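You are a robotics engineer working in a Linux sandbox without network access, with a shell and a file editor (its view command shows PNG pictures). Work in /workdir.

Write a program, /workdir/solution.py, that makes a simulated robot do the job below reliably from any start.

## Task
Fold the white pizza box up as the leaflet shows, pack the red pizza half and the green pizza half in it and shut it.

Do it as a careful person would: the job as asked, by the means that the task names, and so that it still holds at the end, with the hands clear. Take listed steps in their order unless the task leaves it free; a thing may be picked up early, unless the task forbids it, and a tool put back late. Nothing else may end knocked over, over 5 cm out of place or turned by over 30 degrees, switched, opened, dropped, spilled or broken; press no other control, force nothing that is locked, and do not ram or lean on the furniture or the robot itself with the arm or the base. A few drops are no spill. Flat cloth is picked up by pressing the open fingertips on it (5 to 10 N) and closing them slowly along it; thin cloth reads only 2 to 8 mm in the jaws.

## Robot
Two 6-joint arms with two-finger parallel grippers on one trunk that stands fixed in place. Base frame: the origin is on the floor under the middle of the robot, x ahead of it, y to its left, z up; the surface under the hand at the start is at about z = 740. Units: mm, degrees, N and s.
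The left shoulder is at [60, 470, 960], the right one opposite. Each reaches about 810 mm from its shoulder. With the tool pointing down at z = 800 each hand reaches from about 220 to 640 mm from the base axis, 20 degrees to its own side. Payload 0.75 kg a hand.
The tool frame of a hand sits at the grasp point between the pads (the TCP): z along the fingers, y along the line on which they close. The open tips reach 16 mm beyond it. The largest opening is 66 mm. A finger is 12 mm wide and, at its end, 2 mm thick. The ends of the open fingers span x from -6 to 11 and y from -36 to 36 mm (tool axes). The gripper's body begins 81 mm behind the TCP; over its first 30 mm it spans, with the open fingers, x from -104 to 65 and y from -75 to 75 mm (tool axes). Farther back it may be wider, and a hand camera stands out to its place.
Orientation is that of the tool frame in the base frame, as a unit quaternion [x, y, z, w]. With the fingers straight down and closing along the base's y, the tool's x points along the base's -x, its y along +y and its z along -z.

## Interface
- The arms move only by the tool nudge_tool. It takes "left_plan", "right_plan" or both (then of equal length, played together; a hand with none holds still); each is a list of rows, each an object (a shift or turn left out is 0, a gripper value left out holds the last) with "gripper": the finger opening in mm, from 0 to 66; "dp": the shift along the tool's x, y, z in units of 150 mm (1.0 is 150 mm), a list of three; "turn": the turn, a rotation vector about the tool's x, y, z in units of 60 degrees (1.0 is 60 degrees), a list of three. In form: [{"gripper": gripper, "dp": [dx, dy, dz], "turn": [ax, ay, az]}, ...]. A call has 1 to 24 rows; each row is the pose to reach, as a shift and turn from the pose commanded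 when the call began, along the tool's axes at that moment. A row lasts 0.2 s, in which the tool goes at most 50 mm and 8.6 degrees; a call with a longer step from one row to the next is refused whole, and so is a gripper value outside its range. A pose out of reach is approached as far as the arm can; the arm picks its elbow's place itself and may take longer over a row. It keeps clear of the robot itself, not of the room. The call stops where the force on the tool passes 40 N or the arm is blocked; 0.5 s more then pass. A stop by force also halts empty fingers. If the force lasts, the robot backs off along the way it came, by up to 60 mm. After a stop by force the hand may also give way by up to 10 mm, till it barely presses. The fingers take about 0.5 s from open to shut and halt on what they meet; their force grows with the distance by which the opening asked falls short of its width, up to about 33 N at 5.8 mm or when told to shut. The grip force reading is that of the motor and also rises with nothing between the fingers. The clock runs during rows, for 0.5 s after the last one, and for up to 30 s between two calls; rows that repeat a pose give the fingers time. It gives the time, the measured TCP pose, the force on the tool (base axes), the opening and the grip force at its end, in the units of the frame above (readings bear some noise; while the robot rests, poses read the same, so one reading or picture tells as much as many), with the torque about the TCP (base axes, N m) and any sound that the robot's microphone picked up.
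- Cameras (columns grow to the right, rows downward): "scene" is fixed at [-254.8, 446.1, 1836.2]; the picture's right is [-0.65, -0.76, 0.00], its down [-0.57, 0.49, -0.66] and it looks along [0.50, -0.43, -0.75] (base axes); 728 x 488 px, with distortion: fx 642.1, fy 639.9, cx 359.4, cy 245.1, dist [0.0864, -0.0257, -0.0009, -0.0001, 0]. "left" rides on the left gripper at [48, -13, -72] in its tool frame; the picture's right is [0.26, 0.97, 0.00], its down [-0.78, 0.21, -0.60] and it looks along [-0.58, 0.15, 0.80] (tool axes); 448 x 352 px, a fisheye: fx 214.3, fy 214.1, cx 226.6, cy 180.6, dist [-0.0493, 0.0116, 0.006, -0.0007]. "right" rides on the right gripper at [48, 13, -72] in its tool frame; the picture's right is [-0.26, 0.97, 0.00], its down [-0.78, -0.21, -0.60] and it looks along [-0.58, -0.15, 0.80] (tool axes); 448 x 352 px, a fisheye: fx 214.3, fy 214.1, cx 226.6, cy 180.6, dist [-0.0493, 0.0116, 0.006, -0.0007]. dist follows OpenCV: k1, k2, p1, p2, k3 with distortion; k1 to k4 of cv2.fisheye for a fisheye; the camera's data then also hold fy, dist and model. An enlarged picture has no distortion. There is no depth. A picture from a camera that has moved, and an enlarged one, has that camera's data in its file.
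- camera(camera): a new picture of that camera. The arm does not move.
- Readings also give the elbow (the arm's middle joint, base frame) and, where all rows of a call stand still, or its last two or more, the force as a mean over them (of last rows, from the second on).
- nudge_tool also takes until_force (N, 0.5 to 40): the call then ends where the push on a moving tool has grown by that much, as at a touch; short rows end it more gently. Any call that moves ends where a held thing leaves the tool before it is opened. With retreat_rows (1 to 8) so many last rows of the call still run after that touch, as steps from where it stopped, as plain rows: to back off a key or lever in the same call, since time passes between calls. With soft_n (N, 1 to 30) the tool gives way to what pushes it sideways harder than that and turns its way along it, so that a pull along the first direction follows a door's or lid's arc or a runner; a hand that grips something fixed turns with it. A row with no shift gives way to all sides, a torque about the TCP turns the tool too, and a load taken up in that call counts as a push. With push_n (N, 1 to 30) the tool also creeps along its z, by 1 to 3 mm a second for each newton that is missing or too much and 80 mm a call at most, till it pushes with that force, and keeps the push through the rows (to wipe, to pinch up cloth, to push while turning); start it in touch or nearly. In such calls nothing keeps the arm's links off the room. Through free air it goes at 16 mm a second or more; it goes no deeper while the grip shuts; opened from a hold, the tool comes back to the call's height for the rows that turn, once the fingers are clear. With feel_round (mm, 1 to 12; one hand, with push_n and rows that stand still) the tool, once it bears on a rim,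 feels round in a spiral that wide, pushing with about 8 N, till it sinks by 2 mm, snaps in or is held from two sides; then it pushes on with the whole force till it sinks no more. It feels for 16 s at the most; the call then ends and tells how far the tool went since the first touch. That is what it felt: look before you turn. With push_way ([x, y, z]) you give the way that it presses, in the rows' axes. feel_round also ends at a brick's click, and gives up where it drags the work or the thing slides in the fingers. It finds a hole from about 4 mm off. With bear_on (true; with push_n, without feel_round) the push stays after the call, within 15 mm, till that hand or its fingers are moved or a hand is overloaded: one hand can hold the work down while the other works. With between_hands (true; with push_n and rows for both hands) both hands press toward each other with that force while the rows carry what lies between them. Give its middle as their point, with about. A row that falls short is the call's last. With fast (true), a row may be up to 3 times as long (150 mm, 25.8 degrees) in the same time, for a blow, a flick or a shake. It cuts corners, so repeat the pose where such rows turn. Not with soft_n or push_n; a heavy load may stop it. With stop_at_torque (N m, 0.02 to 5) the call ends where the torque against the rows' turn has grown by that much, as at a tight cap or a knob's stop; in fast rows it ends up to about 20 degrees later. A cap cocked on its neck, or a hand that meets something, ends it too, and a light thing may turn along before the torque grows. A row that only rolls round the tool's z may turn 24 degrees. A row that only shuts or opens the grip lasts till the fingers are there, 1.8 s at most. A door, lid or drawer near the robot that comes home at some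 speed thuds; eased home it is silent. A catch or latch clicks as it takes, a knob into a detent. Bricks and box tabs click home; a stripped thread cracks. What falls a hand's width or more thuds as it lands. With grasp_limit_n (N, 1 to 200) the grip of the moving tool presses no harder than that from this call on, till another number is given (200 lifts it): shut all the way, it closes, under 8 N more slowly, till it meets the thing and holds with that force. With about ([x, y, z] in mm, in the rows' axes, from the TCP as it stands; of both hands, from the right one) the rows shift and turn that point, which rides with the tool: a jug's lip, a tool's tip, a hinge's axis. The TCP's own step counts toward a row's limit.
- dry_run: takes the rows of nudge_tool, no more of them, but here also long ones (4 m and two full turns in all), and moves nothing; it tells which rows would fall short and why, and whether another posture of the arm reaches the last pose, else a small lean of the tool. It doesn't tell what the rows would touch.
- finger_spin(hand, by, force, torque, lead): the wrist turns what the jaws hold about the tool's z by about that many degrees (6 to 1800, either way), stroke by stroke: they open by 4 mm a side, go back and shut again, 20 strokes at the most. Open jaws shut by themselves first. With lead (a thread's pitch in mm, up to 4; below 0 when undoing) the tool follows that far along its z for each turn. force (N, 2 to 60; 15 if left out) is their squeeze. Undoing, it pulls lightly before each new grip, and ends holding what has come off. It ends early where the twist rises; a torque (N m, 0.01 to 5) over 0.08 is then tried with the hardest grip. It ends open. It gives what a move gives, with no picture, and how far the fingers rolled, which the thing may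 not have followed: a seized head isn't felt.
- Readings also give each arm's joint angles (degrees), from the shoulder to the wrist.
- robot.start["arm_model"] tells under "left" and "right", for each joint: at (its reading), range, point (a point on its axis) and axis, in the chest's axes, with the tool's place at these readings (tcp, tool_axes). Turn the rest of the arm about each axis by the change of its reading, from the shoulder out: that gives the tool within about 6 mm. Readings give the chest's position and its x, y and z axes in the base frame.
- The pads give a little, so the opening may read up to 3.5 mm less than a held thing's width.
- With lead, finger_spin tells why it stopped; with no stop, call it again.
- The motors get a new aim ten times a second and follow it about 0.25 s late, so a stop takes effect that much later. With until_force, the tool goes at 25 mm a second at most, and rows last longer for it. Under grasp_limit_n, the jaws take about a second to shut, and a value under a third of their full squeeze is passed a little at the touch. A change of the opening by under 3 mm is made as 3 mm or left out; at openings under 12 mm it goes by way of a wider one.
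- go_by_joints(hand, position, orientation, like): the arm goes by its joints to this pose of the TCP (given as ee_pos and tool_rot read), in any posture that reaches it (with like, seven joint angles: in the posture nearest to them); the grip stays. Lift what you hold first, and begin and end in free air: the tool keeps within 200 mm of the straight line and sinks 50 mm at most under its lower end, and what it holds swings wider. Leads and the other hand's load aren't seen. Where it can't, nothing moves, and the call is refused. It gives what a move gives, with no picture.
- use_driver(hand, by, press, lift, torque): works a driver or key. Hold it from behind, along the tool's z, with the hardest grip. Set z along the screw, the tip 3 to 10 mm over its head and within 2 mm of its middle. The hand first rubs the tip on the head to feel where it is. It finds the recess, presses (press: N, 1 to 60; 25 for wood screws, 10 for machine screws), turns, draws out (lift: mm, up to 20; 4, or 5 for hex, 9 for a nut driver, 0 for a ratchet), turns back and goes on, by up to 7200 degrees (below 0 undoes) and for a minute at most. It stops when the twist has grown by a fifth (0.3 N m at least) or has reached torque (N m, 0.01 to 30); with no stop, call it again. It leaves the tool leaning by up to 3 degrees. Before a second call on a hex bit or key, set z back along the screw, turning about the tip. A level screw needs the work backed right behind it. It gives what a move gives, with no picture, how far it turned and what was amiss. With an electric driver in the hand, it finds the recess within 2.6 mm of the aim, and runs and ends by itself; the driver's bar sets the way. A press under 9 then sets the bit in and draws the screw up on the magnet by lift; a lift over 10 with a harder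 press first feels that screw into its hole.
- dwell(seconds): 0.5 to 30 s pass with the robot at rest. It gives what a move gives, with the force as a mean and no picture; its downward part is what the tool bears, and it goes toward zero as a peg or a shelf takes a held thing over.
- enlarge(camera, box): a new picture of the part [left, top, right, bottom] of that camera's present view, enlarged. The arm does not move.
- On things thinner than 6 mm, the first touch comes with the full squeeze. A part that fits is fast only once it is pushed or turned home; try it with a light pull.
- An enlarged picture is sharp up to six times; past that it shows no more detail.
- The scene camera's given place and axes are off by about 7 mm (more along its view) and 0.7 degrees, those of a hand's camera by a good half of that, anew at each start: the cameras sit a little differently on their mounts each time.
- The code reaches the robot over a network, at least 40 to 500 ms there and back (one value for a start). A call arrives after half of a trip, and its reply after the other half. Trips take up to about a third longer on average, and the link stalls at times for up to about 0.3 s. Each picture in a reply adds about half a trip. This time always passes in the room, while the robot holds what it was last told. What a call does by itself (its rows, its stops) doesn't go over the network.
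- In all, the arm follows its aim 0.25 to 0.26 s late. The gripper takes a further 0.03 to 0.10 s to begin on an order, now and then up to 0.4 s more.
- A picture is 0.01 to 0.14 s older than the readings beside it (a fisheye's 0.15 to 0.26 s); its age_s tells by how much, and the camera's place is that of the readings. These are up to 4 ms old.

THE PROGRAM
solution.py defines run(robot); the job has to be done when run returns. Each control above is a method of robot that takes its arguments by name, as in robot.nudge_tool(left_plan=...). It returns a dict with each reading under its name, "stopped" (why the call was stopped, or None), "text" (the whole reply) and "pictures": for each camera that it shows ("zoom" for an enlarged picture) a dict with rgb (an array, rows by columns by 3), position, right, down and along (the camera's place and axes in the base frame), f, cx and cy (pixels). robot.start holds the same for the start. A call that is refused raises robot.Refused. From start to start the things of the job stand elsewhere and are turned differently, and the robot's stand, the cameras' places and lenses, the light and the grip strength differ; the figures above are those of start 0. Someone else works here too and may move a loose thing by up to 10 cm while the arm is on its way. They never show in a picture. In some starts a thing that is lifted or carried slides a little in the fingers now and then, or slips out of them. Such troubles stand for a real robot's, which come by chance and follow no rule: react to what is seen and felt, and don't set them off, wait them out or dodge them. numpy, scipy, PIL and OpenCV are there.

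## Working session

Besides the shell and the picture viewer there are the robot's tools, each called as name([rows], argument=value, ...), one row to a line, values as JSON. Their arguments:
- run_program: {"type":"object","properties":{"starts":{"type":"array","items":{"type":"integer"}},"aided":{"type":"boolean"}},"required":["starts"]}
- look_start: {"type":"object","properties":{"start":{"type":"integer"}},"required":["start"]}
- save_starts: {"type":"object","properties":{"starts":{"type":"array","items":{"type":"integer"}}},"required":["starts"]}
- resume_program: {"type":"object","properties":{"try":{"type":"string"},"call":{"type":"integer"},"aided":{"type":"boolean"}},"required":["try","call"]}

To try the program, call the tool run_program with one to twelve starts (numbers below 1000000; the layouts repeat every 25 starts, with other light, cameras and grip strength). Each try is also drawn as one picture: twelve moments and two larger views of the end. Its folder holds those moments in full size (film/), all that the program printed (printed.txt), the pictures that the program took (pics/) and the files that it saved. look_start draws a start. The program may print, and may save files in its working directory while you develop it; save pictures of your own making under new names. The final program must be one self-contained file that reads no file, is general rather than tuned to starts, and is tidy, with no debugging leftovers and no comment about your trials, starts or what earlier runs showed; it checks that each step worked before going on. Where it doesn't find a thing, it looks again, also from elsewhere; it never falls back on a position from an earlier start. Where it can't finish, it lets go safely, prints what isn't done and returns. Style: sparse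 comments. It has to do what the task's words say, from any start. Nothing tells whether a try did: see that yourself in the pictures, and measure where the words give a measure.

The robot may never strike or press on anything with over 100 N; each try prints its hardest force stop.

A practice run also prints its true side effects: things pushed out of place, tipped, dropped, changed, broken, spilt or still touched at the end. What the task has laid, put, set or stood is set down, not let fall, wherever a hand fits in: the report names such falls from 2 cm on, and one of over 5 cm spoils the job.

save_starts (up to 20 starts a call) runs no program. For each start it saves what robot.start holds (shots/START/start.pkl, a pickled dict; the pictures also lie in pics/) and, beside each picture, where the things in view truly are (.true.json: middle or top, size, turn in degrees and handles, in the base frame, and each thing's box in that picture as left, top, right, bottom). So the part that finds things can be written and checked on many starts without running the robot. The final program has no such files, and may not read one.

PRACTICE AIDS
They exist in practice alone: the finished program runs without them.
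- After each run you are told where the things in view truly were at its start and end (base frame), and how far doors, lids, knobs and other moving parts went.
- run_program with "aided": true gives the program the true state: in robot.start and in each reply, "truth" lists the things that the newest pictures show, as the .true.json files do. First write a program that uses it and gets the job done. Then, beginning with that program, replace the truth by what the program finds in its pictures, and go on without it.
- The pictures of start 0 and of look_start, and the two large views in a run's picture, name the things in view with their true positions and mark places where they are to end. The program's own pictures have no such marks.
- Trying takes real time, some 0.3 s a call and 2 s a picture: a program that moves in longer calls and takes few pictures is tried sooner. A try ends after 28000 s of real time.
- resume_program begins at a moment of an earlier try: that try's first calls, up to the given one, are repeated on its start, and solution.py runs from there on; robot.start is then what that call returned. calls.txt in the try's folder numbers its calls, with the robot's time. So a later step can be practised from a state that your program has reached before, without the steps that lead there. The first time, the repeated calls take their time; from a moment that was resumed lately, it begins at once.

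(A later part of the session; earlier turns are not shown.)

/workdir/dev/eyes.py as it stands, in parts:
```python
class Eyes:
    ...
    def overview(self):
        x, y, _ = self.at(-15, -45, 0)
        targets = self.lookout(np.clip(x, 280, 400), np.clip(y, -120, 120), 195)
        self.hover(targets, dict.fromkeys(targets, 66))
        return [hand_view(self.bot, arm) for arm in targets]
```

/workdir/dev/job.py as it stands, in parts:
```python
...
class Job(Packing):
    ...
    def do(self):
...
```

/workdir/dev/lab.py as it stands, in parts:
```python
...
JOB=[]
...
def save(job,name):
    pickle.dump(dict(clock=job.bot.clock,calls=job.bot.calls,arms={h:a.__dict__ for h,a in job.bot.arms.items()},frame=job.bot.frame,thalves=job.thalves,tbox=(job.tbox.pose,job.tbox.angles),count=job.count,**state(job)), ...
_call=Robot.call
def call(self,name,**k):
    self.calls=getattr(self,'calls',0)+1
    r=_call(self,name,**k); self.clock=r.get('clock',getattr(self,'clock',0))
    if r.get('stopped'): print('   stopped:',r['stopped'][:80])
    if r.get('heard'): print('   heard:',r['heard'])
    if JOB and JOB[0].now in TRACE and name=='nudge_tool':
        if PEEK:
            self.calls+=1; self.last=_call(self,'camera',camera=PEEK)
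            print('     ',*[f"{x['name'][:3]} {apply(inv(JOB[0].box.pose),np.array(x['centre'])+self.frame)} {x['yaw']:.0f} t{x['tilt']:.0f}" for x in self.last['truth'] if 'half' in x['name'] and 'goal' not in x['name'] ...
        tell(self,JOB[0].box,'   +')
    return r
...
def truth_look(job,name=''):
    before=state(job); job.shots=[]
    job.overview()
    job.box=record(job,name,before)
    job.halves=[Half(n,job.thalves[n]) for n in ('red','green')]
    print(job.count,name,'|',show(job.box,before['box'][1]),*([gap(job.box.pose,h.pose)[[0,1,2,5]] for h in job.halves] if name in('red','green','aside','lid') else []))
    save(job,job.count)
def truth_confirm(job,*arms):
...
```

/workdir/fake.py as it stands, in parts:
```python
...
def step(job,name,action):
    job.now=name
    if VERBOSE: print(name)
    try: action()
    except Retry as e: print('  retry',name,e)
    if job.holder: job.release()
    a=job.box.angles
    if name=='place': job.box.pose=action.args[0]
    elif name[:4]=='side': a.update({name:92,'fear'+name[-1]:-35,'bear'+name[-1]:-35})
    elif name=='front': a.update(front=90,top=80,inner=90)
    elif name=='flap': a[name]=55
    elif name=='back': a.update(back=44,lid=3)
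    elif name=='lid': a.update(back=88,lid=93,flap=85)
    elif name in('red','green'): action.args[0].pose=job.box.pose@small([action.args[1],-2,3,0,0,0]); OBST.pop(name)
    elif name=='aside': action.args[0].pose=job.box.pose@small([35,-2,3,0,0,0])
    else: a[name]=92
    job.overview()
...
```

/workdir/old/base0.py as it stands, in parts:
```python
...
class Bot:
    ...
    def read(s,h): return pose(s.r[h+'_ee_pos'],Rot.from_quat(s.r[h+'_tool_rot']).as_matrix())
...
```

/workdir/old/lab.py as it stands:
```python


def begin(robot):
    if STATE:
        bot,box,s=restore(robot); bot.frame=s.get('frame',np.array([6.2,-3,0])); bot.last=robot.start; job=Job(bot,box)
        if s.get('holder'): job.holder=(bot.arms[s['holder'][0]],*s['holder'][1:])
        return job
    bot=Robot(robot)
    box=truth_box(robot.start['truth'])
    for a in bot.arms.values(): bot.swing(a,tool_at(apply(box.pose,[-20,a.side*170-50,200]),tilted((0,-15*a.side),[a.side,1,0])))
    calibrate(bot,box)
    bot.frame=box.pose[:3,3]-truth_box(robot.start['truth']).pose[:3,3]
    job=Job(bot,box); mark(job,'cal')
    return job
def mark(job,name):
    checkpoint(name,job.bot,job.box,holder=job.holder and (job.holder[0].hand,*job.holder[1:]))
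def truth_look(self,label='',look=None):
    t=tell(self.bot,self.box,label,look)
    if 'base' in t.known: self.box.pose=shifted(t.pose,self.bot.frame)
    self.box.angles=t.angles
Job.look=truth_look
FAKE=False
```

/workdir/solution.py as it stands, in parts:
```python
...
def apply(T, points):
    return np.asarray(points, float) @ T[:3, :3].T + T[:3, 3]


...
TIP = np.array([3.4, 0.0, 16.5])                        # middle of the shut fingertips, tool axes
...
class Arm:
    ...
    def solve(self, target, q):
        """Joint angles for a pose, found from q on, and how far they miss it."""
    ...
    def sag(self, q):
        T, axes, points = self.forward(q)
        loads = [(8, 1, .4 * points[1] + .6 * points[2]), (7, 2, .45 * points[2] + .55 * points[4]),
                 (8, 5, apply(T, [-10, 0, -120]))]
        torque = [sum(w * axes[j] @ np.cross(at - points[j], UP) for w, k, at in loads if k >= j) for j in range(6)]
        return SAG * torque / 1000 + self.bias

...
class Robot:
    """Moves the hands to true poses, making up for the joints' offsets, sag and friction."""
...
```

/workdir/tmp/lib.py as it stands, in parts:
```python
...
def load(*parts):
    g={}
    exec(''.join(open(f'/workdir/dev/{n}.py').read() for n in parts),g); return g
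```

run_program(starts=[119,110,122,108,103,124], aided=true)

```text
start 119: the program crashed; ended at 1313 s after 649 calls; force stops 3, the hardest at 55 N; side effects: pizza box lid is still touched; pizza box left dust is still touched; picture: runs/054_start119/film.png
truly, at the start (base frame, mm): white pizza box middle [299.0, 118.0, 741.0], turned -170.0 degrees; red pizza half middle [545.0, 37.0, 756.0], turned 78.0 degrees; white pizza box inside top [299.0, 117.0, 743.0], turned -170.0 degrees; green pizza half middle [526.0, -51.0, 756.0], turned -102.0 degrees; white pizza box left front ear middle [380.0, 228.0, 741.0], turned to -0.0 degrees (shut 90.0, open 0.0); white pizza box front wall middle [283.0, 209.0, 741.0], turned to -0.0 degrees (shut 90.0, open 0.0); white pizza box wall top middle [278.0, 234.0, 741.0], turned to -0.0 degrees (shut 90.0, open 0.0); white pizza box left side middle [396.0, 136.0, 741.0], turned to -0.0 degrees (shut 90.0, open 0.0); white pizza box inner wall middle [274.0, 259.0, 741.0], turned to -0.0 degrees (shut 90.0, open 0.0); white pizza box right front ear middle [185.0, 194.0, 741.0], turned to -0.0 degrees (shut 90.0, open 0.0); parasol pole middle [493.0, -460.0, 806.0], turned -90.0 degrees; white pizza box left back ear middle [412.0, 46.0, 741.0], turned to 0.0 degrees (shut 90.0, open 0.0); white pizza box right side middle [201.0, 101.0, 741.0], turned to -0.0 degrees (shut 90.0, open 0.0); white pizza box back wall middle [315.0, 28.0, 741.0], turned to -0.0 degrees (shut 90.0, open 0.0); parasol canopy middle [348.0, -435.0, 760.0], turned -90.0 degrees; peg strip middle [493.0, -460.0, 748.0], turned 90.0 degrees
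truly, at the end (base frame, mm): white pizza box middle [345.0, 94.0, 742.0], turned 176.0 degrees; red pizza half middle [557.0, 46.0, 756.0], turned 81.0 degrees; white pizza box inside top [345.0, 92.0, 744.0], turned 176.0 degrees; green pizza half middle [542.0, -43.0, 756.0], turned -100.0 degrees; white pizza box left lid wing middle [405.0, -93.0, 758.0], turned to 82.7 degrees (shut 90.0, open 0.0); white pizza box lid middle [332.0, -84.0, 741.0], turned to 1.4 degrees (shut 90.0, open 0.0); white pizza box right lid wing middle [243.0, -80.0, 742.0], turned to 0.2 degrees (shut 90.0, open 0.0); white pizza box back wall middle [338.0, 2.0, 742.0], turned to -1.9 degrees (shut 90.0, open 0.0); white pizza box right back ear middle [289.0, 32.0, 765.0], turned to 89.2 degrees (shut 90.0, open 0.0); white pizza box lid flap middle [325.0, -166.0, 742.0], turned to 0.4 degrees (shut 90.0, open 0.0); white pizza box left back ear middle [390.0, 25.0, 764.0], turned to 90.3 degrees (shut 90.0, open 0.0); white pizza box right side middle [269.0, 99.0, 765.0], turned to 90.2 degrees (shut 90.0, open 0.0); white pizza box left side middle [421.0, 88.0, 765.0], turned to 91.7 degrees (shut 90.0, open 0.0); toy serving board middle [555.0, 6.0, 744.0], turned -99.0 degrees; white pizza box inner wall middle [350.0, 156.0, 764.0], turned to 89.1 degrees (shut 90.0, open 0.0); white pizza box right front ear middle [302.0, 163.0, 764.0], turned to 89.6 degrees (shut 90.0, open 0.0)
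truly, parts that move: white pizza box left front ear turns from 90 (shut) to 0 (open) degrees: -0 at the start, -74.4 to 152.3 on the way, 89.6 at the end; white pizza box front wall turns from 90 (shut) to 0 (open) degrees: -0 at the start, -0 to 90.6 on the way, 89.4 at the end; white pizza box wall top turns from 90 (shut) to 0 (open) degrees: -0 at the start, -0 to 98.6 on the way, 90 at the end; white pizza box left side turns from 90 (shut) to 0 (open) degrees: -0 at the start, -0 to 159.4 on the way, 91.7 at the end; white pizza box inner wall turns from 90 (shut) to 0 (open) degrees: -0 at the start, -0 to 109.2 on the way, 89.1 at the end; white pizza box right front ear turns from 90 (shut) to 0 (open) degrees: -0 at the start, -68.3 to 153.5 on the way, 89.6 at the end; white pizza box left back ear turns from 90 (shut) to 0 (open) degrees: 0 at the start, -74.4 to 153.9 on the way, 90.3 at the end; white pizza box right side turns from 90 (shut) to 0 (open) degrees: -0 at the start, -0 to 157.5 on the way, 90.2 at the end
"solution.py", line 1348, in step
    _step(job,name,action)
    ~~~~~^^^^^^^^^^^^^^^^^
  File "solution.py", line 1240, in step
    action()
    ~~~~~~^^
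  File "solution.py", line 1134, in fold_wing
    self.fold_panel(self.right, name, -182, 36.7, facing(self.box, (-5 * sign, 22), (0, -1)), self.overfold[name[:4]], 12,
    ~~~~~~~~~~~~~~~^^^^^^^^^^^^^^^^^^^^^^^^^^^^^^^^^^^^^^^^^^^^^^^^^^^^^^^^^^^^^^^^^^^^^^^^^^^^^^^^^^^^^^^^^^^^^^^^^^^^^^^
                    (-38 * sign, -170), (8 * sign, -27), 20)
                    ^^^^^^^^^^^^^^^^^^^^^^^^^^^^^^^^^^^^^^^^
  File "solution.py", line 927, in fold_panel
    self.turn_up(arm, Crease(self.box, name, along + 10 * arm.side * (name != 'flap')), length, R, start, upto, width)
    ~~~~~~~~~~~~^^^^^^^^^^^^^^^^^^^^^^^^^^^^^^^^^^^^^^^^^^^^^^^^^^^^^^^^^^^^^^^^^^^^^^^^^^^^^^^^^^^^^^^^^^^^^^^^^^^^^^
  File "solution.py", line 917, in turn_up
    self.work(arm, [away, shifted(away, 10 * UP), shifted(away, 50 * UP)])
    ~~~~~~~~~^^^^^^^^^^^^^^^^^^^^^^^^^^^^^^^^^^^^^^^^^^^^^^^^^^^^^^^^^^^^^
  File "solution.py", line 860, in work
    self.bot.move({arm: path, holder: [(T, -.5 * push * [1, 1, 0] - force * UP) for _, push in path]}, **options)
    ~~~~~~~~~~~~~^^^^^^^^^^^^^^^^^^^^^^^^^^^^^^^^^^^^^^^^^^^^^^^^^^^^^^^^^^^^^^^^^^^^^^^^^^^^^^^^^^^^^^^^^^^^^^^^
  File "solution.py", line 363, in move
    self.play({arm: rows[arm][1:] + rows[arm][-1:] * rest for arm in paths}, grip or {}, options)
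    ~~~~~~~~~^^^^^^^^^^^^^^^^^^^^^^^^^^^^^^^^^^^^^^^^^^^^^^^^^^^^^^^^^^^^^^^^^^^^^^^^^^^^^^^^^^^^
  File "solution.py", line 383, in play
    return self.play({arm: path[done:] or path[-1:] * 2 for arm, path in rows.items()}, grip, options)
           ~~~~~~~~~^^^^^^^^^^^^^^^^^^^^^^^^^^^^^^^^^^^^^^^^^^^^^^^^^^^^^^^^^^^^^^^^^^^^^^^^^^^^^^^^^^
  File "solution.py", line 375, in play
    stopped = self.call('nudge_tool', **plans, **options)['stopped']
              ~~~~~~~~~^^^^^^^^^^^^^^^^^^^^^^^^^^^^^^^^^^
  File "solution.py", line 1335, in call
    r=_call(self,name,**k); self.clock=r.get('clock',getattr(self,'clock',0))
  File "solution.py", line 319, in call
    reply = self.last = getattr(self.robot, name)(**arguments)
                        ~~~~~~~~~~~~~~~~~~~~~~~~~^^^^^^^^^^^^^
           ~~~~~~~~~~~~^^
Refused: row 1 steps farther than a row can; nothing moved

start 110: the program ran to its end; ended at 844 s after 524 calls; force stops 2, the hardest at 40 N; side effects: none; picture: runs/054_start110/film.png
truly, at the start (base frame, mm): white pizza box middle [440.0, -41.0, 741.0], turned -168.0 degrees; red pizza half middle [654.0, -171.0, 756.0], turned -86.0 degrees; white pizza box inside top [441.0, -43.0, 743.0], turned -168.0 degrees; green pizza half middle [648.0, -81.0, 756.0], turned 94.0 degrees; white pizza box right front ear middle [324.0, 30.0, 741.0], turned to -0.0 degrees (shut 90.0, open 0.0); white pizza box inner wall middle [410.0, 99.0, 741.0], turned to 0.0 degrees (shut 90.0, open 0.0); white pizza box wall top middle [416.0, 74.0, 741.0], turned to -0.0 degrees (shut 90.0, open 0.0); white pizza box front wall middle [421.0, 49.0, 741.0], turned to -0.0 degrees (shut 90.0, open 0.0); white pizza box right side middle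 [343.0, -62.0, 741.0], turned to -0.0 degrees (shut 90.0, open 0.0); white pizza box right back ear middle [363.0, -151.0, 741.0], turned to 0.0 degrees (shut 90.0, open 0.0); white pizza box right lid wing middle [392.0, -237.0, 741.0], turned to 0.0 degrees (shut 90.0, open 0.0); white pizza box left front ear middle [517.0, 72.0, 741.0], turned to -0.0 degrees (shut 90.0, open 0.0); white pizza box back wall middle [460.0, -131.0, 741.0], turned to -0.0 degrees (shut 90.0, open 0.0); white pizza box lid middle [478.0, -215.0, 741.0], turned to -0.0 degrees (shut 90.0, open 0.0); white pizza box left side middle [537.0, -20.0, 741.0], turned to -0.0 degrees (shut 90.0, open 0.0); white pizza box lid flap middle [495.0, -295.0, 741.0], turned to 0.0 degrees (shut 90.0, open 0.0)
truly, at the end (base frame, mm): white pizza box middle [365.0, 17.0, 742.0], turned -179.0 degrees; red pizza half middle [654.0, -171.0, 756.0], turned -86.0 degrees; white pizza box inside top [365.0, 15.0, 743.0], turned -179.0 degrees; green pizza half middle [648.0, -81.0, 756.0], turned 94.0 degrees; white pizza box inner wall middle [362.0, 130.0, 801.0], turned to 2.6 degrees (shut 90.0, open 0.0); white pizza box wall top middle [363.0, 118.0, 778.0], turned to 8.7 degrees (shut 90.0, open 0.0); white pizza box right front ear middle [313.0, 80.0, 767.0], turned to 92.7 degrees (shut 90.0, open 0.0); white pizza box front wall middle [363.0, 101.0, 759.0], turned to 48.9 degrees (shut 90.0, open 0.0); white pizza box left front ear middle [411.0, 85.0, 764.0], turned to 88.4 degrees (shut 90.0, open 0.0); white pizza box right side middle [286.0, 15.0, 764.0], turned to 83.2 degrees (shut 90.0, open 0.0); white pizza box lid middle [370.0, -161.0, 741.0], turned to -0.0 degrees (shut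 90.0, open 0.0); white pizza box left side middle [441.0, 19.0, 764.0], turned to 90.9 degrees (shut 90.0, open 0.0); white pizza box lid flap middle [372.0, -243.0, 742.0], turned to 1.2 degrees (shut 90.0, open 0.0); white pizza box right lid wing middle [281.0, -166.0, 742.0], turned to 0.1 degrees (shut 90.0, open 0.0); white pizza box right back ear middle [313.0, -50.0, 767.0], turned to 90.7 degrees (shut 90.0, open 0.0); white pizza box left back ear middle [418.0, -46.0, 764.0], turned to 92.4 degrees (shut 90.0, open 0.0)
truly, parts that move: white pizza box right front ear turns from 90 (shut) to 0 (open) degrees: -0 at the start, -68.6 to 158.7 on the way, 92.7 at the end; white pizza box inner wall turns from 90 (shut) to 0 (open) degrees: 0 at the start, -17.5 to 45.3 on the way, 2.6 at the end; white pizza box wall top turns from 90 (shut) to 0 (open) degrees: -0 at the start, -5.2 to 45.7 on the way, 8.7 at the end; white pizza box front wall turns from 90 (shut) to 0 (open) degrees: -0 at the start, -0.1 to 91.4 on the way, 48.9 at the end; white pizza box right side turns from 90 (shut) to 0 (open) degrees: -0 at the start, -0 to 157.6 on the way, 83.2 at the end; white pizza box right back ear turns from 90 (shut) to 0 (open) degrees: 0 at the start, -68.6 to 156.1 on the way, 90.7 at the end; white pizza box right lid wing turns from 90 (shut) to 0 (open) degrees: 0 at the start, 0 to 0.1 on the way, 0.1 at the end; white pizza box left front ear turns from 90 (shut) to 0 (open) degrees: -0 at the start, -74.8 to 151.5 on the way, 88.4 at the end
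calibration 0.50 [5, 5]
3 start | 441 -38 12 
5 place | 374 21 3 
7 place | 368 27 1 
10 sideL | 367 28 2 sideL=95 fearL=-41 bearL=-41
13 sideR | 369 28 2 sideR=92 fearR=-37 bearR=-37
15 place | 365 27 1 
18 bearR | 365 26 1 sideR=88 bearR=91
21 fearR | 366 27 1 fearR=93
   stopped: stopped in row 4 (right hand): the held thing left the tool; the commanded pose 
24 bearL | 346 27 -16 bearL=1
26 place | 362 32 -3 
28 place | 365 31 -2 
31 bearL | 365 30 -2 bearL=89
34 fearL | 365 30 -2 sideL=87 fearL=88
37 front | 369 -1 -3 front=46 top=20 inner=3 sideL=90
39 place | 367 22 0 
   stopped: stopped in row 9 (left hand): the force on the tool passed its limit at 40 N (th
front: stopped in row 9 (left hand): the force on the tool passed its limit at 40 N (the readings are from after the stop); the commanded pose is now the measured one
42 front | 384 9 -1 front=50 top=7 inner=1 sideL=91 sideR=83 bearL=72
44 place | 370 24 -1 
46 place | 368 26 0 
49 bearL | 368 25 0 front=45 sideL=87 bearL=92
   stopped: stopped in row 2 (left hand): the force on the tool passed its limit at 40 N (th
front: stopped in row 2 (left hand): the force on the tool passed its limit at 40 N (the readings are from after the stop); the commanded pose is now the measured one
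   stopped: stopped in row 2 (left hand): the held thing left the tool; the commanded pose i
52 front | 378 9 -1 front=47
54 place | 369 22 1 
56 place | 366 26 1 
59 front | 370 -3 0 front=50 top=9 inner=3 sideL=91
61 place | 366 20 1 
FAILED front
! 366 20 1 front=49 top=9 inner=3 sideL=91 sideR=83 fearL=88 fearR=93 bearL=92 bearR=91

start 122: the program crashed; ended at 184 s after 163 calls; force stops 0; side effects: none; picture: runs/054_start122/film.png
truly, at the start (base frame, mm): white pizza box middle [336.0, 144.0, 741.0], turned 156.0 degrees; red pizza half middle [543.0, 122.0, 756.0], turned 100.0 degrees; white pizza box inside top [335.0, 142.0, 743.0], turned 156.0 degrees; green pizza half middle [558.0, 33.0, 756.0], turned -80.0 degrees; parasol pole middle [493.0, -460.0, 806.0], turned -90.0 degrees; white pizza box front wall middle [373.0, 227.0, 741.0], turned to -0.0 degrees (shut 90.0, open 0.0); white pizza box wall top middle [384.0, 251.0, 741.0], turned to -0.0 degrees (shut 90.0, open 0.0); white pizza box inner wall middle [394.0, 274.0, 741.0], turned to -0.0 degrees (shut 90.0, open 0.0); white pizza box right front ear middle [284.0, 270.0, 741.0], turned to -0.0 degrees (shut 90.0, open 0.0); white pizza box right side middle [245.0, 184.0, 741.0], turned to 0.0 degrees (shut 90.0, open 0.0); white pizza box left front ear middle [465.0, 189.0, 741.0], turned to -0.0 degrees (shut 90.0, open 0.0); parasol canopy middle [348.0, -435.0, 760.0], turned -90.0 degrees; white pizza box left side middle [426.0, 103.0, 741.0], turned to -0.0 degrees (shut 90.0, open 0.0); peg strip middle [493.0, -460.0, 748.0], turned 90.0 degrees; white pizza box back wall middle [298.0, 60.0, 741.0], turned to -0.0 degrees (shut 90.0, open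 0.0); picnic table leaflet middle [697.0, -630.0, 873.0], turned -90.0 degrees
truly, at the end (base frame, mm): white pizza box middle [335.0, 141.0, 742.0], turned 155.0 degrees; red pizza half middle [543.0, 122.0, 756.0], turned 100.0 degrees; white pizza box inside top [334.0, 139.0, 743.0], turned 155.0 degrees; green pizza half middle [558.0, 33.0, 756.0], turned -80.0 degrees; white pizza box left front ear middle [464.0, 185.0, 741.0], turned to 0.0 degrees (shut 90.0, open 0.0); toy serving board middle [550.0, 77.0, 744.0], turned -80.0 degrees; white pizza box right lid wing middle [179.0, 13.0, 742.0], turned to 0.0 degrees (shut 90.0, open 0.0); white pizza box inner wall middle [395.0, 271.0, 742.0], turned to 0.0 degrees (shut 90.0, open 0.0); white pizza box wall top middle [384.0, 248.0, 742.0], turned to 0.0 degrees (shut 90.0, open 0.0); white pizza box right back ear middle [207.0, 99.0, 742.0], turned to 0.0 degrees (shut 90.0, open 0.0); white pizza box front wall middle [373.0, 224.0, 742.0], turned to 0.1 degrees (shut 90.0, open 0.0); white pizza box left side middle [425.0, 100.0, 742.0], turned to -0.0 degrees (shut 90.0, open 0.0); door lever middle [872.0, 511.0, 1021.0], turned to -0.0 degrees (shut 0.0, open 40.0); light switch rocker middle [835.0, 150.0, 1193.0], turned to 7.0 degrees (shut -7.0, open 7.0); white pizza box right side middle [245.0, 182.0, 742.0], turned to -0.0 degrees (shut 90.0, open 0.0); white pizza box lid flap middle [227.0, -96.0, 741.0], turned to 0.0 degrees (shut 90.0, open 0.0)
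truly, parts that move: white pizza box front wall turns from 90 (shut) to 0 (open) degrees: -0 at the start, -0 to 0.1 on the way, 0.1 at the end; white pizza box wall top turns from 90 (shut) to 0 (open) degrees: -0 at the start, -0 to -0 on the way, 0 at the end; white pizza box inner wall turns from 90 (shut) to 0 (open) degrees: -0 at the start, -0 to -0 on the way, 0 at the end; white pizza box right front ear turns from 90 (shut) to 0 (open) degrees: -0 at the start, -0 to -0 on the way, 0 at the end; white pizza box right side turns from 90 (shut) to 0 (open) degrees: 0 at the start, 0 to 0 on the way, -0 at the end; white pizza box left front ear turns from 90 (shut) to 0 (open) degrees: -0 at the start, -0 to -0 on the way, 0 at the end; white pizza box left side turns from 90 (shut) to 0 (open) degrees: -0 at the start, -0 to -0 on the way, -0 at the end; white pizza box back wall turns from 90 (shut) to 0 (open) degrees: -0 at the start, -0 to -0 on the way, -0 at the end
calibration 1.43 [5, 5]
3 start | 334 145 -24 
5 place | 334 145 -24 
7 place | 334 145 -24 
9 place | 333 142 -25 
11 place | 333 142 -25 
13 place | 333 142 -25 
15 place | 333 142 -25 
17 place | 333 142 -25 
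19 place | 333 142 -25 
21 place | 333 142 -25 
23 place | 333 142 -25 
place: the right hand does not reach [303. -22. 951.]
Traceback (most recent call last):
  File "solution.py", line 1394, in run
    try: job.do()
         ~~~~~~^^
  File "solution.py", line 1236, in do
    self.step(name, action)
    ~~~~~~~~~^^^^^^^^^^^^^^
  File "solution.py", line 1348, in step
    _step(job,name,action)
    ~~~~~^^^^^^^^^^^^^^^^^
  File "solution.py", line 1246, in step
    self.look(name)
    ~~~~~~~~~^^^^^^
  File "solution.py", line 1355, in truth_look
    job.overview()
    ~~~~~~~~~~~~^^
  File "solution.py", line 770, in overview
    self.hover(targets, dict.fromkeys(targets, 66))
    ~~~~~~~~~~^^^^^^^^^^^^^^^^^^^^^^^^^^^^^^^^^^^^^
  File "solution.py", line 836, in hover
    self.bot.move({arm: lifted(arm, arm.goal, height) for arm in targets})
    ~~~~~~~~~~~~~^^^^^^^^^^^^^^^^^^^^^^^^^^^^^^^^^^^^^^^^^^^^^^^^^^^^^^^^^
  File "solution.py", line 363, in move
    self.play({arm: rows[arm][1:] + rows[arm][-1:] * rest for arm in paths}, grip or {}, options)
    ~~~~~~~~~^^^^^^^^^^^^^^^^^^^^^^^^^^^^^^^^^^^^^^^^^^^^^^^^^^^^^^^^^^^^^^^^^^^^^^^^^^^^^^^^^^^^
  File "solution.py", line 366, in play
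    aims = {arm: self.aims(arm, rows[arm]) for arm in rows}
                 ~~~~~~~~~^^^^^^^^^^^^^^^^
  File "solution.py", line 346, in aims
    raise Retry(f'the {arm.hand} hand does not reach {target[:3, 3].round()}')
<run_path>.Retry: the right hand does not reach [303. -22. 951.]

start 108: the program ran to its end; ended at 618 s after 385 calls; force stops 3, the hardest at 48 N; side effects: none; picture: runs/054_start108/film.png
truly, at the start (base frame, mm): white pizza box middle [348.0, -19.0, 741.0], turned -161.0 degrees; red pizza half middle [603.0, -25.0, 756.0], turned 90.0 degrees; white pizza box inside top [348.0, -20.0, 743.0], turned -161.0 degrees; green pizza half middle [603.0, -115.0, 756.0], turned -90.0 degrees; white pizza box wall top middle [309.0, 92.0, 741.0], turned to -0.0 degrees (shut 90.0, open 0.0); white pizza box front wall middle [317.0, 68.0, 741.0], turned to -0.0 degrees (shut 90.0, open 0.0); white pizza box inner wall middle [300.0, 116.0, 741.0], turned to 0.0 degrees (shut 90.0, open 0.0); white pizza box left front ear middle [410.0, 103.0, 741.0], turned to -0.0 degrees (shut 90.0, open 0.0); white pizza box right back ear middle [284.0, -137.0, 741.0], turned to 0.0 degrees (shut 90.0, open 0.0); white pizza box right front ear middle [223.0, 37.0, 741.0], turned to -0.0 degrees (shut 90.0, open 0.0); white pizza box left side middle [441.0, 14.0, 741.0], turned to -0.0 degrees (shut 90.0, open 0.0); white pizza box back wall middle [378.0, -105.0, 741.0], turned to -0.0 degrees (shut 90.0, open 0.0); white pizza box right lid wing middle [324.0, -219.0, 741.0], turned to 0.0 degrees (shut 90.0, open 0.0); white pizza box lid middle [407.0, -187.0, 741.0], turned to -0.0 degrees (shut 90.0, open 0.0); white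 pizza box right side middle [254.0, -52.0, 741.0], turned to -0.0 degrees (shut 90.0, open 0.0); white pizza box lid flap middle [434.0, -264.0, 741.0], turned to 0.0 degrees (shut 90.0, open 0.0)
truly, at the end (base frame, mm): white pizza box middle [360.0, 23.0, 742.0], turned -179.0 degrees; red pizza half middle [603.0, -25.0, 756.0], turned 90.0 degrees; white pizza box inside top [360.0, 21.0, 743.0], turned -179.0 degrees; green pizza half middle [603.0, -115.0, 756.0], turned -90.0 degrees; white pizza box front wall middle [359.0, 115.0, 742.0], turned to -0.0 degrees (shut 90.0, open 0.0); white pizza box lid middle [362.0, -155.0, 741.0], turned to 0.0 degrees (shut 90.0, open 0.0); white pizza box left front ear middle [453.0, 111.0, 765.0], turned to -41.1 degrees (shut 90.0, open 0.0); white pizza box wall top middle [359.0, 141.0, 742.0], turned to 0.1 degrees (shut 90.0, open 0.0); white pizza box left side middle [435.0, 24.0, 764.0], turned to 94.4 degrees (shut 90.0, open 0.0); white pizza box inner wall middle [359.0, 166.0, 742.0], turned to -0.0 degrees (shut 90.0, open 0.0); white pizza box right lid wing middle [274.0, -159.0, 742.0], turned to 0.1 degrees (shut 90.0, open 0.0); white pizza box lid flap middle [363.0, -237.0, 742.0], turned to 0.0 degrees (shut 90.0, open 0.0); white pizza box right front ear middle [261.0, 116.0, 747.0], turned to 0.0 degrees (shut 90.0, open 0.0); white pizza box back wall middle [361.0, -69.0, 742.0], turned to -0.0 degrees (shut 90.0, open 0.0); white pizza box left lid wing middle [451.0, -157.0, 742.0], turned to 0.1 degrees (shut 90.0, open 0.0); white pizza box left back ear middle [453.0, -61.0, 765.0], turned to -41.2 degrees (shut 90.0, open 0.0)
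truly, parts that move: white pizza box wall top turns from 90 (shut) to 0 (open) degrees: -0 at the start, -0 to 0.1 on the way, 0.1 at the end; white pizza box front wall turns from 90 (shut) to 0 (open) degrees: -0 at the start, -0 to 0.1 on the way, -0 at the end; white pizza box inner wall turns from 90 (shut) to 0 (open) degrees: 0 at the start, 0 to 0 on the way, -0 at the end; white pizza box left front ear turns from 90 (shut) to 0 (open) degrees: -0 at the start, -74.3 to -0 on the way, -41.1 at the end; white pizza box right back ear turns from 90 (shut) to 0 (open) degrees: 0 at the start, 0 to 0 on the way, 0 at the end; white pizza box right front ear turns from 90 (shut) to 0 (open) degrees: -0 at the start, -0 to -0 on the way, 0 at the end; white pizza box left side turns from 90 (shut) to 0 (open) degrees: -0 at the start, -0 to 159.4 on the way, 94.4 at the end; white pizza box back wall turns from 90 (shut) to 0 (open) degrees: -0 at the start, -0 to -0 on the way, -0 at the end
calibration 0.65 [5, 5]
3 start | 354 -15 19 
5 place | 362 23 4 
7 place | 362 24 2 
10 sideL | 361 25 3 sideL=95 fearL=-41 bearL=-41
12 place | 362 25 1 
15 sideR | 363 23 1 
18 sideR | 405 5 -2 sideL=84
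20 place | 405 5 -2 
22 place | 405 5 -2 
24 place | 405 5 -2 
26 place | 405 5 -2 
28 place | 405 5 -2 
   stopped: stopped in row 3 (right hand): the force on the tool passed its limit at 48 N (t
place: stopped in row 3 (right hand): the force on the tool passed its limit at 48 N (the readings are from after the stop); the commanded pose is now the measured one
30 place | 405 5 -2 
32 place | 369 27 0 
34 place | 366 27 0 
37 sideL | 366 28 0 sideL=95
   stopped: stopped in row 8 (left hand): the force on the tool passed its limit at 40 N (th
sideR: stopped in row 8 (left hand): the force on the tool passed its limit at 40 N (the readings are from after the stop); the commanded pose is now the measured one
40 sideR | 374 20 2 
42 place | 367 25 1 sideR=13
   stopped: stopped in row 6 (left hand): the force on the tool passed its limit at 40 N (th
sideR: stopped in row 6 (left hand): the force on the tool passed its limit at 40 N (the readings are from after the stop); the commanded pose is now the measured one
45 sideR | 371 23 2 sideR=14
47 place | 366 27 1 
FAILED sideR
! 366 27 1 sideL=94 sideR=14 fearL=-41 bearL=-41

start 103: the program ran to its end; ended at 848 s after 405 calls; force stops 0; side effects: none; picture: runs/054_start103/film.png
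truly, at the start (base frame, mm): white pizza box middle [410.0, -54.0, 741.0], turned -148.0 degrees; red pizza half middle [601.0, 150.0, 756.0], turned 96.0 degrees; white pizza box inside top [411.0, -56.0, 743.0], turned -148.0 degrees; green pizza half middle [610.0, 60.0, 756.0], turned -84.0 degrees; white pizza box right side middle [326.0, -106.0, 741.0], turned to -0.0 degrees (shut 90.0, open 0.0); white pizza box right back ear middle [374.0, -184.0, 741.0], turned to 0.0 degrees (shut 90.0, open 0.0); white pizza box inner wall middle [335.0, 68.0, 741.0], turned to 0.0 degrees (shut 90.0, open 0.0); white pizza box wall top middle [349.0, 46.0, 741.0], turned to -0.0 degrees (shut 90.0, open 0.0); white pizza box right front ear middle [277.0, -26.0, 741.0], turned to -0.0 degrees (shut 90.0, open 0.0); white pizza box front wall middle [362.0, 24.0, 741.0], turned to -0.0 degrees (shut 90.0, open 0.0); white pizza box back wall middle [459.0, -132.0, 741.0], turned to -0.0 degrees (shut 90.0, open 0.0); white pizza box left front ear middle [445.0, 78.0, 741.0], turned to -0.0 degrees (shut 90.0, open 0.0); white pizza box right lid wing middle [430.0, -255.0, 741.0], turned to 0.0 degrees (shut 90.0, open 0.0); white pizza box lid middle [504.0, -206.0, 741.0], turned to -0.0 degrees (shut 90.0, open 0.0); white pizza box left side middle [495.0, -2.0, 741.0], turned to -0.0 degrees (shut 90.0, open 0.0); white pizza box left back ear middle [542.0, -80.0, 741.0], turned to 0.0 degrees (shut 90.0, open 0.0)
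truly, at the end (base frame, mm): white pizza box middle [366.0, 30.0, 742.0], turned -179.0 degrees; red pizza half middle [601.0, 150.0, 756.0], turned 96.0 degrees; white pizza box inside top [366.0, 28.0, 743.0], turned -179.0 degrees; green pizza half middle [610.0, 60.0, 756.0], turned -84.0 degrees; white pizza box inner wall middle [364.0, 136.0, 778.0], turned to 51.0 degrees (shut 90.0, open 0.0); white pizza box right front ear middle [317.0, 94.0, 763.0], turned to 92.7 degrees (shut 90.0, open 0.0); white pizza box left front ear middle [412.0, 94.0, 763.0], turned to 93.7 degrees (shut 90.0, open 0.0); white pizza box wall top middle [364.0, 144.0, 755.0], turned to 51.4 degrees (shut 90.0, open 0.0); white pizza box front wall middle [364.0, 121.0, 747.0], turned to 12.9 degrees (shut 90.0, open 0.0); white pizza box lid middle [368.0, -148.0, 742.0], turned to -0.1 degrees (shut 90.0, open 0.0); white pizza box right side middle [290.0, 29.0, 764.0], turned to 91.9 degrees (shut 90.0, open 0.0); white pizza box right back ear middle [316.0, -37.0, 763.0], turned to 89.5 degrees (shut 90.0, open 0.0); white pizza box right lid wing middle [279.0, -152.0, 742.0], turned to 0.1 degrees (shut 90.0, open 0.0); white pizza box left side middle [441.0, 31.0, 764.0], turned to 92.0 degrees (shut 90.0, open 0.0); white pizza box back wall middle [367.0, -62.0, 742.0], turned to 0.1 degrees (shut 90.0, open 0.0); white pizza box left back ear middle [417.0, -37.0, 763.0], turned to 84.9 degrees (shut 90.0, open 0.0)
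truly, parts that move: white pizza box right side turns from 90 (shut) to 0 (open) degrees: -0 at the start, -0 to 157.6 on the way, 91.9 at the end; white pizza box right back ear turns from 90 (shut) to 0 (open) degrees: 0 at the start, -68.5 to 152.7 on the way, 89.5 at the end; white pizza box inner wall turns from 90 (shut) to 0 (open) degrees: 0 at the start, 0 to 98.5 on the way, 51 at the end; white pizza box wall top turns from 90 (shut) to 0 (open) degrees: -0 at the start, -0 to 97.8 on the way, 51.4 at the end; white pizza box right front ear turns from 90 (shut) to 0 (open) degrees: -0 at the start, -68.5 to 157.7 on the way, 92.7 at the end; white pizza box front wall turns from 90 (shut) to 0 (open) degrees: -0 at the start, -0 to 90.6 on the way, 12.9 at the end; white pizza box back wall turns from 90 (shut) to 0 (open) degrees: -0 at the start, -0 to 1.3 on the way, 0.1 at the end; white pizza box left front ear turns from 90 (shut) to 0 (open) degrees: -0 at the start, -74.1 to 155.2 on the way, 93.7 at the end
calibration 0.51 [5, 5]
3 start | 410 -55 32 
5 place | 370 15 7 
7 place | 364 24 2 
10 sideL | 363 26 3 sideL=95 fearL=-41 bearL=-41
12 place | 363 26 2 
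15 sideR | 365 25 2 sideR=94 fearR=-37 bearR=-37
18 bearR | 364 25 2 sideR=88 bearR=90
21 fearR | 365 26 2 fearR=93
24 bearL | 365 26 2 sideL=84 bearL=90
27 fearL | 365 26 2 sideL=87 fearL=91
   stopped: stopped in row 3 (left hand): the held thing left the tool; the commanded pose i
   stopped: stopped in row 5 (left hand): the held thing left the tool; the commanded pose i
30 front | 369 26 2 front=51 top=57 inner=56 sideL=91 sideR=90 fearL=89 fearR=89
32 place | 366 28 1 
35 front | 370 29 2 front=15 top=52 inner=52 sideR=92 fearL=91
37 place | 366 27 0 
40 front | 368 27 1 front=13 top=51 fearR=91 bearL=92
42 place | 366 28 0 bearL=88
45 front | 366 29 1 fearL=94 bearL=85
FAILED front
! 366 29 1 front=13 top=51 inner=51 sideL=92 sideR=92 fearL=94 fearR=93 bearL=85 bearR=90

start 124: the program ran to its end; ended at 909 s after 566 calls; force stops 0; side effects: none; picture: runs/054_start124/film.png
truly, at the start (base frame, mm): white pizza box middle [384.0, 98.0, 741.0], turned 171.0 degrees; red pizza half middle [582.0, 103.0, 756.0], turned 91.0 degrees; white pizza box inside top [383.0, 97.0, 743.0], turned 171.0 degrees; green pizza half middle [584.0, 13.0, 756.0], turned -89.0 degrees; white pizza box lid middle [357.0, -78.0, 741.0], turned to -0.0 degrees (shut 90.0, open 0.0); white pizza box right lid wing middle [269.0, -67.0, 741.0], turned to 0.0 degrees (shut 90.0, open 0.0); white pizza box lid flap middle [344.0, -159.0, 741.0], turned to 0.0 degrees (shut 90.0, open 0.0); white pizza box back wall middle [370.0, 8.0, 741.0], turned to -0.0 degrees (shut 90.0, open 0.0); white pizza box left lid wing middle [444.0, -94.0, 741.0], turned to 0.0 degrees (shut 90.0, open 0.0); white pizza box right back ear middle [272.0, 23.0,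 741.0], turned to 0.0 degrees (shut 90.0, open 0.0); white pizza box left back ear middle [468.0, -7.0, 741.0], turned to 0.0 degrees (shut 90.0, open 0.0); white pizza box inner wall middle [405.0, 240.0, 741.0], turned to 0.0 degrees (shut 90.0, open 0.0); white pizza box right side middle [286.0, 113.0, 741.0], turned to -0.0 degrees (shut 90.0, open 0.0); white pizza box wall top middle [401.0, 215.0, 741.0], turned to -0.0 degrees (shut 90.0, open 0.0); white pizza box front wall middle [398.0, 189.0, 741.0], turned to -0.0 degrees (shut 90.0, open 0.0); white pizza box left side middle [482.0, 83.0, 741.0], turned to -0.0 degrees (shut 90.0, open 0.0)
truly, at the end (base frame, mm): white pizza box middle [328.0, 8.0, 741.0], turned 179.0 degrees; white pizza box inside top [328.0, 6.0, 743.0], turned 179.0 degrees; white pizza box wall top middle [328.0, 74.0, 787.0], turned to 88.4 degrees (shut 90.0, open 0.0); white pizza box front wall middle [328.0, 77.0, 764.0], turned to 89.3 degrees (shut 90.0, open 0.0); white pizza box inner wall middle [328.0, 70.0, 764.0], turned to 90.7 degrees (shut 90.0, open 0.0); white pizza box lid middle [327.0, 1.0, 783.0], turned to 95.5 degrees (shut 90.0, open 0.0); white pizza box right front ear middle [280.0, 74.0, 764.0], turned to 89.6 degrees (shut 90.0, open 0.0); white pizza box lid flap middle [328.0, 66.0, 762.0], turned to 84.0 degrees (shut 90.0, open 0.0); white pizza box right lid wing middle [255.0, 4.0, 766.0], turned to 89.0 degrees (shut 90.0, open 0.0); white pizza box right side middle [251.0, 9.0, 764.0], turned to 89.7 degrees (shut 90.0, open 0.0); white pizza box back wall middle [327.0, -62.0, 764.0], turned to 87.4 degrees (shut 90.0, open 0.0); white pizza box right back ear middle [276.0, -57.0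, 764.0], turned to 89.4 degrees (shut 90.0, open 0.0); white pizza box left side middle [404.0, 7.0, 764.0], turned to 89.8 degrees (shut 90.0, open 0.0); toy serving board middle [583.0, 58.0, 744.0], turned -89.0 degrees; parasol canopy middle [398.0, -435.0, 760.0], turned -90.0 degrees; parasol pole middle [543.0, -460.0, 806.0], turned -90.0 degrees
truly, parts that move: white pizza box lid turns from 90 (shut) to 0 (open) degrees: -0 at the start, -0.2 to 95.5 on the way, 95.5 at the end; white pizza box right lid wing turns from 90 (shut) to 0 (open) degrees: 0 at the start, 0 to 152.9 on the way, 89 at the end; white pizza box lid flap turns from 90 (shut) to 0 (open) degrees: 0 at the start, 0 to 98.6 on the way, 84 at the end; white pizza box back wall turns from 90 (shut) to 0 (open) degrees: -0 at the start, -0.6 to 90.6 on the way, 87.4 at the end; white pizza box left lid wing turns from 90 (shut) to 0 (open) degrees: 0 at the start, 0 to 157.3 on the way, 91.3 at the end; white pizza box right back ear turns from 90 (shut) to 0 (open) degrees: 0 at the start, -64.4 to 155.8 on the way, 89.4 at the end; white pizza box left back ear turns from 90 (shut) to 0 (open) degrees: 0 at the start, -75.5 to 149.8 on the way, 89.4 at the end; white pizza box inner wall turns from 90 (shut) to 0 (open) degrees: 0 at the start, 0 to 108.3 on the way, 90.7 at the end
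calibration 0.55 [4, 5]
3 start | 384 103 -9 
5 place | 372 41 -2 
7 place | 368 31 -1 
10 sideL | 367 33 -1 sideL=95 fearL=-42 bearL=-42
13 sideR | 368 32 0 sideR=92 fearR=-34 bearR=-34
16 bearR | 368 32 0 sideR=87 bearR=91
19 fearR | 368 33 0 sideR=82 fearR=93
22 bearL | 369 32 0 sideL=84 bearL=87
24 place | 368 31 0 
27 fearL | 368 32 0 sideL=86 fearL=89
   heard: click, click
30 front | 370 32 -1 front=89 top=80 inner=99 sideL=90 sideR=90 fearR=90
32 place | 363 27 -1 
34 top | 363 27 -1 top=91 inner=88
36 place | 355 98 -1 
39 wingL | 359 97 -2 wingL=92
41 place | 353 99 -1 
44 wingR | 353 99 -1 wingR=90
47 flap | 353 99 -1 flap=56
50 back | 352 99 -1 back=42
52 place | 330 10 -1 back=41
55 red | 329 10 -1  [5. 0. 3. 0.] [255.   8.   8. -88.]
57 aside | 329 10 -1  [35. -1.  3. -1.] [255.   8.   8. -88.]
60 green | 327 11 0  [36. -2.  3. -2.] [ -36.   -1.    3. -178.]
63 lid | 328 13 -1 back=87 lid=96 flap=84 [35. -2.  3. -1.] [ -37.   -1.    3. -177.]
! 328 13 -1 front=89 top=88 inner=91 back=87 lid=96 flap=84 sideL=90 sideR=90 fearL=90 fearR=90 bearL=87 bearR=89 wingL=91 wingR=89
```

```bash
cd /workdir
head -40 runs/054_start119/printed.txt | cut -c1-200; python3 - <<'E'
import pickle,numpy as np,glob
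np.set_printoptions(precision=2,suppress=True,linewidth=200)
for r in ['050_start5']+[f'054_start{i}' for i in (119,110,122,108,103,124)]:
    fs=sorted(glob.glob(f'/workdir/runs/{r}/ck_*.pkl'),key=lambda f:int(f.split('_')[-1][:-4]))
    s=pickle.load(open(fs[min(6,len(fs)-1)],'rb'))
    print(r,s['frame'])
    for h,a in s['arms'].items(): print('  ',h,a['offsets'],a['base'],a['mount'][:3],'bias',a['bias'])
E
```

```text
calibration 1.22 [5, 5]
3 start | 304 115 10 
5 place | 333 39 1 
7 place | 334 30 0 
10 sideL | 332 32 2 sideL=95 fearL=-41 bearL=-41
12 place | 360 28 1 
14 place | 361 27 1 bearL=-40
17 sideR | 390 37 -1 sideL=97 bearL=-35
19 place | 373 28 1 bearL=-40
21 place | 371 27 1 
23 place | 368 28 1 
26 sideR | 386 29 -1 sideL=98 sideR=48
28 place | 372 27 0 sideL=96 bearL=-38
30 place | 370 27 0 
32 place | 367 27 0 
35 sideR | 369 29 1 sideL=98 sideR=94 fearR=-37 bearR=-37
37 place | 369 28 1 bearL=-34
39 place | 369 28 1 
41 place | 369 28 1 
43 place | 368 28 1 
   stopped: stopped in row 3 (right hand): the force on the tool passed its limit at 41 N (t
bearR: stopped in row 3 (right hand): the force on the tool passed its limit at 41 N (the readings are from after the stop); the commanded pose is now the measured one
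   stopped: stopped in row 2 (right hand): the held thing left the tool; the commanded pose 
46 bearR | 412 44 0 back=-3 lid=2 bearR=6
48 place | 376 29 -1 sideL=95 bearL=-37
50 place | 368 26 0 
53 bearR | 368 26 0 sideR=88 bearR=90
56 fearR | 368 26 0 fearR=90
58 place | 342 27 0 
60 place | 336 27 0 
   stopped: stopped in row 8 (left hand): the force on the tool passed its limit at 40 N (th
bearL: stopped in row 8 (left hand): the force on the tool passed its limit at 40 N (the readings are from after the stop); the commanded pose is now the measured one
63 bearL | 321 48 7 back=-0 bearL=22
65 place | 330 31 2 back=-2
68 bearL | 330 29 2 sideL=88 bearL=90
71 fearL | 330 30 2 fearL=89
   heard: click, click
   stopped: stopped in row 2 (left hand): the force on the tool passed its limit at 55 N (th
front: stopped in row 2 (left hand): the force on the tool passed its limit at 55 N (the readings are from after the stop); the commanded pose is now the measured one
74 front | 333 31 2 front=89 top=82 inner=97 sideL=92 sideR=90
050_start5 [2.23 3.65 0.  ]
   left [-1.27 -0.1   0.34  1.96  1.22 -1.79] [1.06 0.55 0.65] [-1.59  0.31 -1.02] bias [ 0.22 -0.1   0.    0.01  0.09  0.05]
   right [ 2.7   0.22 -0.61 -4.59 -2.47 -2.24] [-1.1  -0.61 -1.89] [-2.83  0.08  1.7 ] bias [ 0.11  0.08  0.22  0.2  -0.21 -0.02]
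054_start119 [ 4.93 -2.98  0.  ]
   left [ 1.93 -0.15 -0.6  -1.23 -3.57  0.16] [-0.88  1.69 -1.93] [ 3.36 -1.35 -4.08] bias [-0.17 -1.07  0.26  0.16 -0.16 -0.05]
   right [-0.56 -0.11 -0.3   0.5   1.31 -0.82] [ 0.8  -1.63 -0.47] [-3.44 -2.81 -4.71] bias [ 0.09 -0.01 -0.19 -0.01 -0.07  0.15]
054_start110 [0.67 2.59 0.  ]
   left [ 0.55  0.09  0.03 -2.91  0.86  0.83] [ 0.19 -2.03 -0.3 ] [ 3.21 -5.1   1.16] bias [ 0.02 -0.21  0.12 -0.07 -0.02  0.18]
   right [ 1.07  0.19  0.1  -2.11 -1.46  0.34] [-0.2   1.98  1.96] [-2.1   3.3  -2.07] bias [-0.04 -0.1   0.06  0.28 -0.24 -0.2 ]
054_start122 [-1.73  0.66  0.  ]
   left [-0.98 -0.22  0.19  2.75  0.39 -1.02] [ 0.04  2.76 -0.49] [1.48 1.28 6.88] bias [ 1.5  -1.5   1.5   1.5  -1.5   0.93]
   right [-0.89 -0.34 -0.15  4.24 -0.59 -2.31] [-0.02 -2.78 -1.31] [-2.08 -5.03 11.51] bias [-1.5  -1.5   1.5   1.5  -1.5   0.71]
054_start108 [6.18 3.77 0.  ]
   left [-1.35 -0.23 -0.05  2.22  0.11 -1.18] [ 0.72  1.5  -1.03] [-2.24  4.26  5.55] bias [-1.5   1.5  -1.04  1.5  -1.5  -1.5 ]
   right [ 0.8   0.18 -0.35  0.34 -3.35 -2.89] [-0.82 -1.57  0.81] [-0.84 -7.85  3.67] bias [ 0.61  0.75  0.11  0.35 -0.19 -0.11]
054_start103 [ 0.37 -1.43  0.  ]
   left [ 1.15  0.08  0.16 -3.51 -0.27  0.93] [-0.11 -3.23 -0.29] [0.74 0.3  5.04] bias [-0.07 -0.15  0.01  0.14 -0.1  -0.02]
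   right [ 0.88  0.11  0.22 -3.39  0.05  1.18] [0.1  3.26 1.17] [-0.02  0.45  1.85] bias [-0.03 -0.08 -0.08  0.03 -0.2   0.11]
054_start124 [-0.4   5.22  0.  ]
   left [-0.63 -0.11  0.14 -0.05  1.05 -2.66] [ 0.28  1.4  -0.28] [-3.2   5.73 -6.38] bias [ 0.18 -0.05  0.26 -0.09 -0.39  0.23]
   right [-0.05 -0.13  0.37  2.96 -3.14 -1.49] [-0.27 -1.49  0.74] [-3.51  2.58  3.16] bias [ 0.07 -0.27  0.17  0.26 -0.23 -0.24]
```

```bash
cd /workdir && python3 - <<'E'
p='fake.py'; s=open(p).read()
s=s.replace("    job.overview()\n    try: job.do()","    job.overview()\n    if 'first' in sys.argv:\n        job.next_step=lambda n=job.next_step: n() if job.tries['place']<1 else None\n    try: job.do()")
s=s.replace("    if name=='place': job.box.pose=action.args[0]","    if name=='place': job.box.pose=action.args[0]")
open(p,'w').write(s)
E
python3 fake.py first $(seq 0 24) 2>&1 | tr '\n' ' ' | sed 's/layout/\nlayout/g' | cut -c1-330
```

```text
layout 0 
layout 1 
layout 2 
layout 3 
layout 4 
layout 5 
layout 6 
layout 7 
layout 8 
layout 9 
layout 10 
layout 11 
layout 12 
layout 13   ** drag:942 gap 0 rail-platform right q5 small   ** drag:943 gap 0 rail-platform right q5 small 
layout 14 
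layout 15 
layout 16 
layout 17 
layout 18 
layout 19   ** drag:943 left q5 small 
layout 20   ** drag:942 gap 4 rail-platform   ** drag:943 gap 3 rail-platform 
layout 21 
layout 22   ** drag:942 gap 0 rail-platform   ** drag:943 gap 0 rail-platform 
layout 23 
layout 24 
```

```bash
cd /workdir && python3 - <<'E'
p='dev/lab.py'; s=open(p).read()
s=s.replace("""    if r.get('stopped'): print('   stopped:',r['stopped'][:80])
""","""    if r.get('stopped'): print('   stopped:',r['stopped'][:80])
    LOG.append(dict(n=self.calls,name=name,now=JOB[0].now if JOB else '',where=where(),text=r['text'],rows=max([len(v) for n,v in k.items() if n[-4:]=='plan'] or [0])))
""")
s=s.replace("_call=Robot.call","""import traceback,atexit
LOG=[]
def where():
    return '<'.join(f'{f.name}:{f.lineno}' for f in traceback.extract_stack()[::-1] if f.filename=='solution.py' and f.name not in('where','call','reach','work','move','play','step','do','run','<genexpr>'))[:50]
_play=Robot.play
def play(self,rows,grip,options):
    _play(self,rows,grip,options)
    LOG[-1]['arms']={a.hand:dict(q=a.q,aimq=a.solve(a.aim,a.q)[0],sag=a.sag(a.q)-a.bias,bias=a.bias,tip=a.tip,goal=apply(a.goal,TIP),push=a.push,force=a.force,width=a.width,true=a.true) for a in rows}
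    if JOB: LOG[-1]['box']=JOB[0].box.pose; LOG[-1]['frame']=self.frame
Robot.play=play
def dump(): pickle.dump(LOG,open('log.pkl','wb'))
_call=Robot.call""")
s=s.replace("    save(job,job.count)","    save(job,job.count); dump()")
open(p,'w').write(s)
E
cat > tmp/log.py <<'E'
"""log.py RUN [step ...]: the moves of a run, tips in the box frame"""
import sys,pickle,glob,re,numpy as np
np.set_printoptions(precision=1,suppress=True,linewidth=250)
L=pickle.load(open(glob.glob(f'/workdir/runs/{sys.argv[1]}*/log.pkl')[0],'rb'))
args=sys.argv[2:]; rng=[a for a in args if re.match(r'\d+-\d+',a)]; steps=[a for a in args if a not in rng and a[0]!='-']
lo,hi=map(int,rng[0].split('-')) if rng else (0,1e9)
for e in L:
    if e['name']!='nudge_tool' or (steps and e['now'] not in steps) or not lo<=e['n']<=hi: continue
    s=f"{e['n']} {e['where'].split('<')[0]:14}"
    for h,a in e.get('arms',{}).items():
        if '-'+('r' if h=='left' else 'l') in args: continue
        R,p=e['box'][:3,:3],e['box'][:3,3]
        f=lambda v:' '.join('%.0f'%x for x in v)
        s+=f" | {h[0]} tip {f((a['tip']-p)@R)} err {f((a['tip']-a['goal'])@R)} P {f(a['push']@R)} F {f(a['force']@R)} w{a['width']:.0f}"
        if '-q' in args: s+=f" q5 {a['q'][4]:.0f} lag {a['aimq']-a['q']-a['sag']}"
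    extra=[l for l in e['text'].split('\n') if not re.match(r'(clock|left_|right_|chest)',l)]
    print(s,*([x[:230] for x in extra] if '-t' in args or 'arms' not in e else []))
E
./mk @054_start108/12 "STOP='sideR'"
```

```text
054_start108 call 89 clock 161.6 [['89', '162.3', 's', 'camera']]
```

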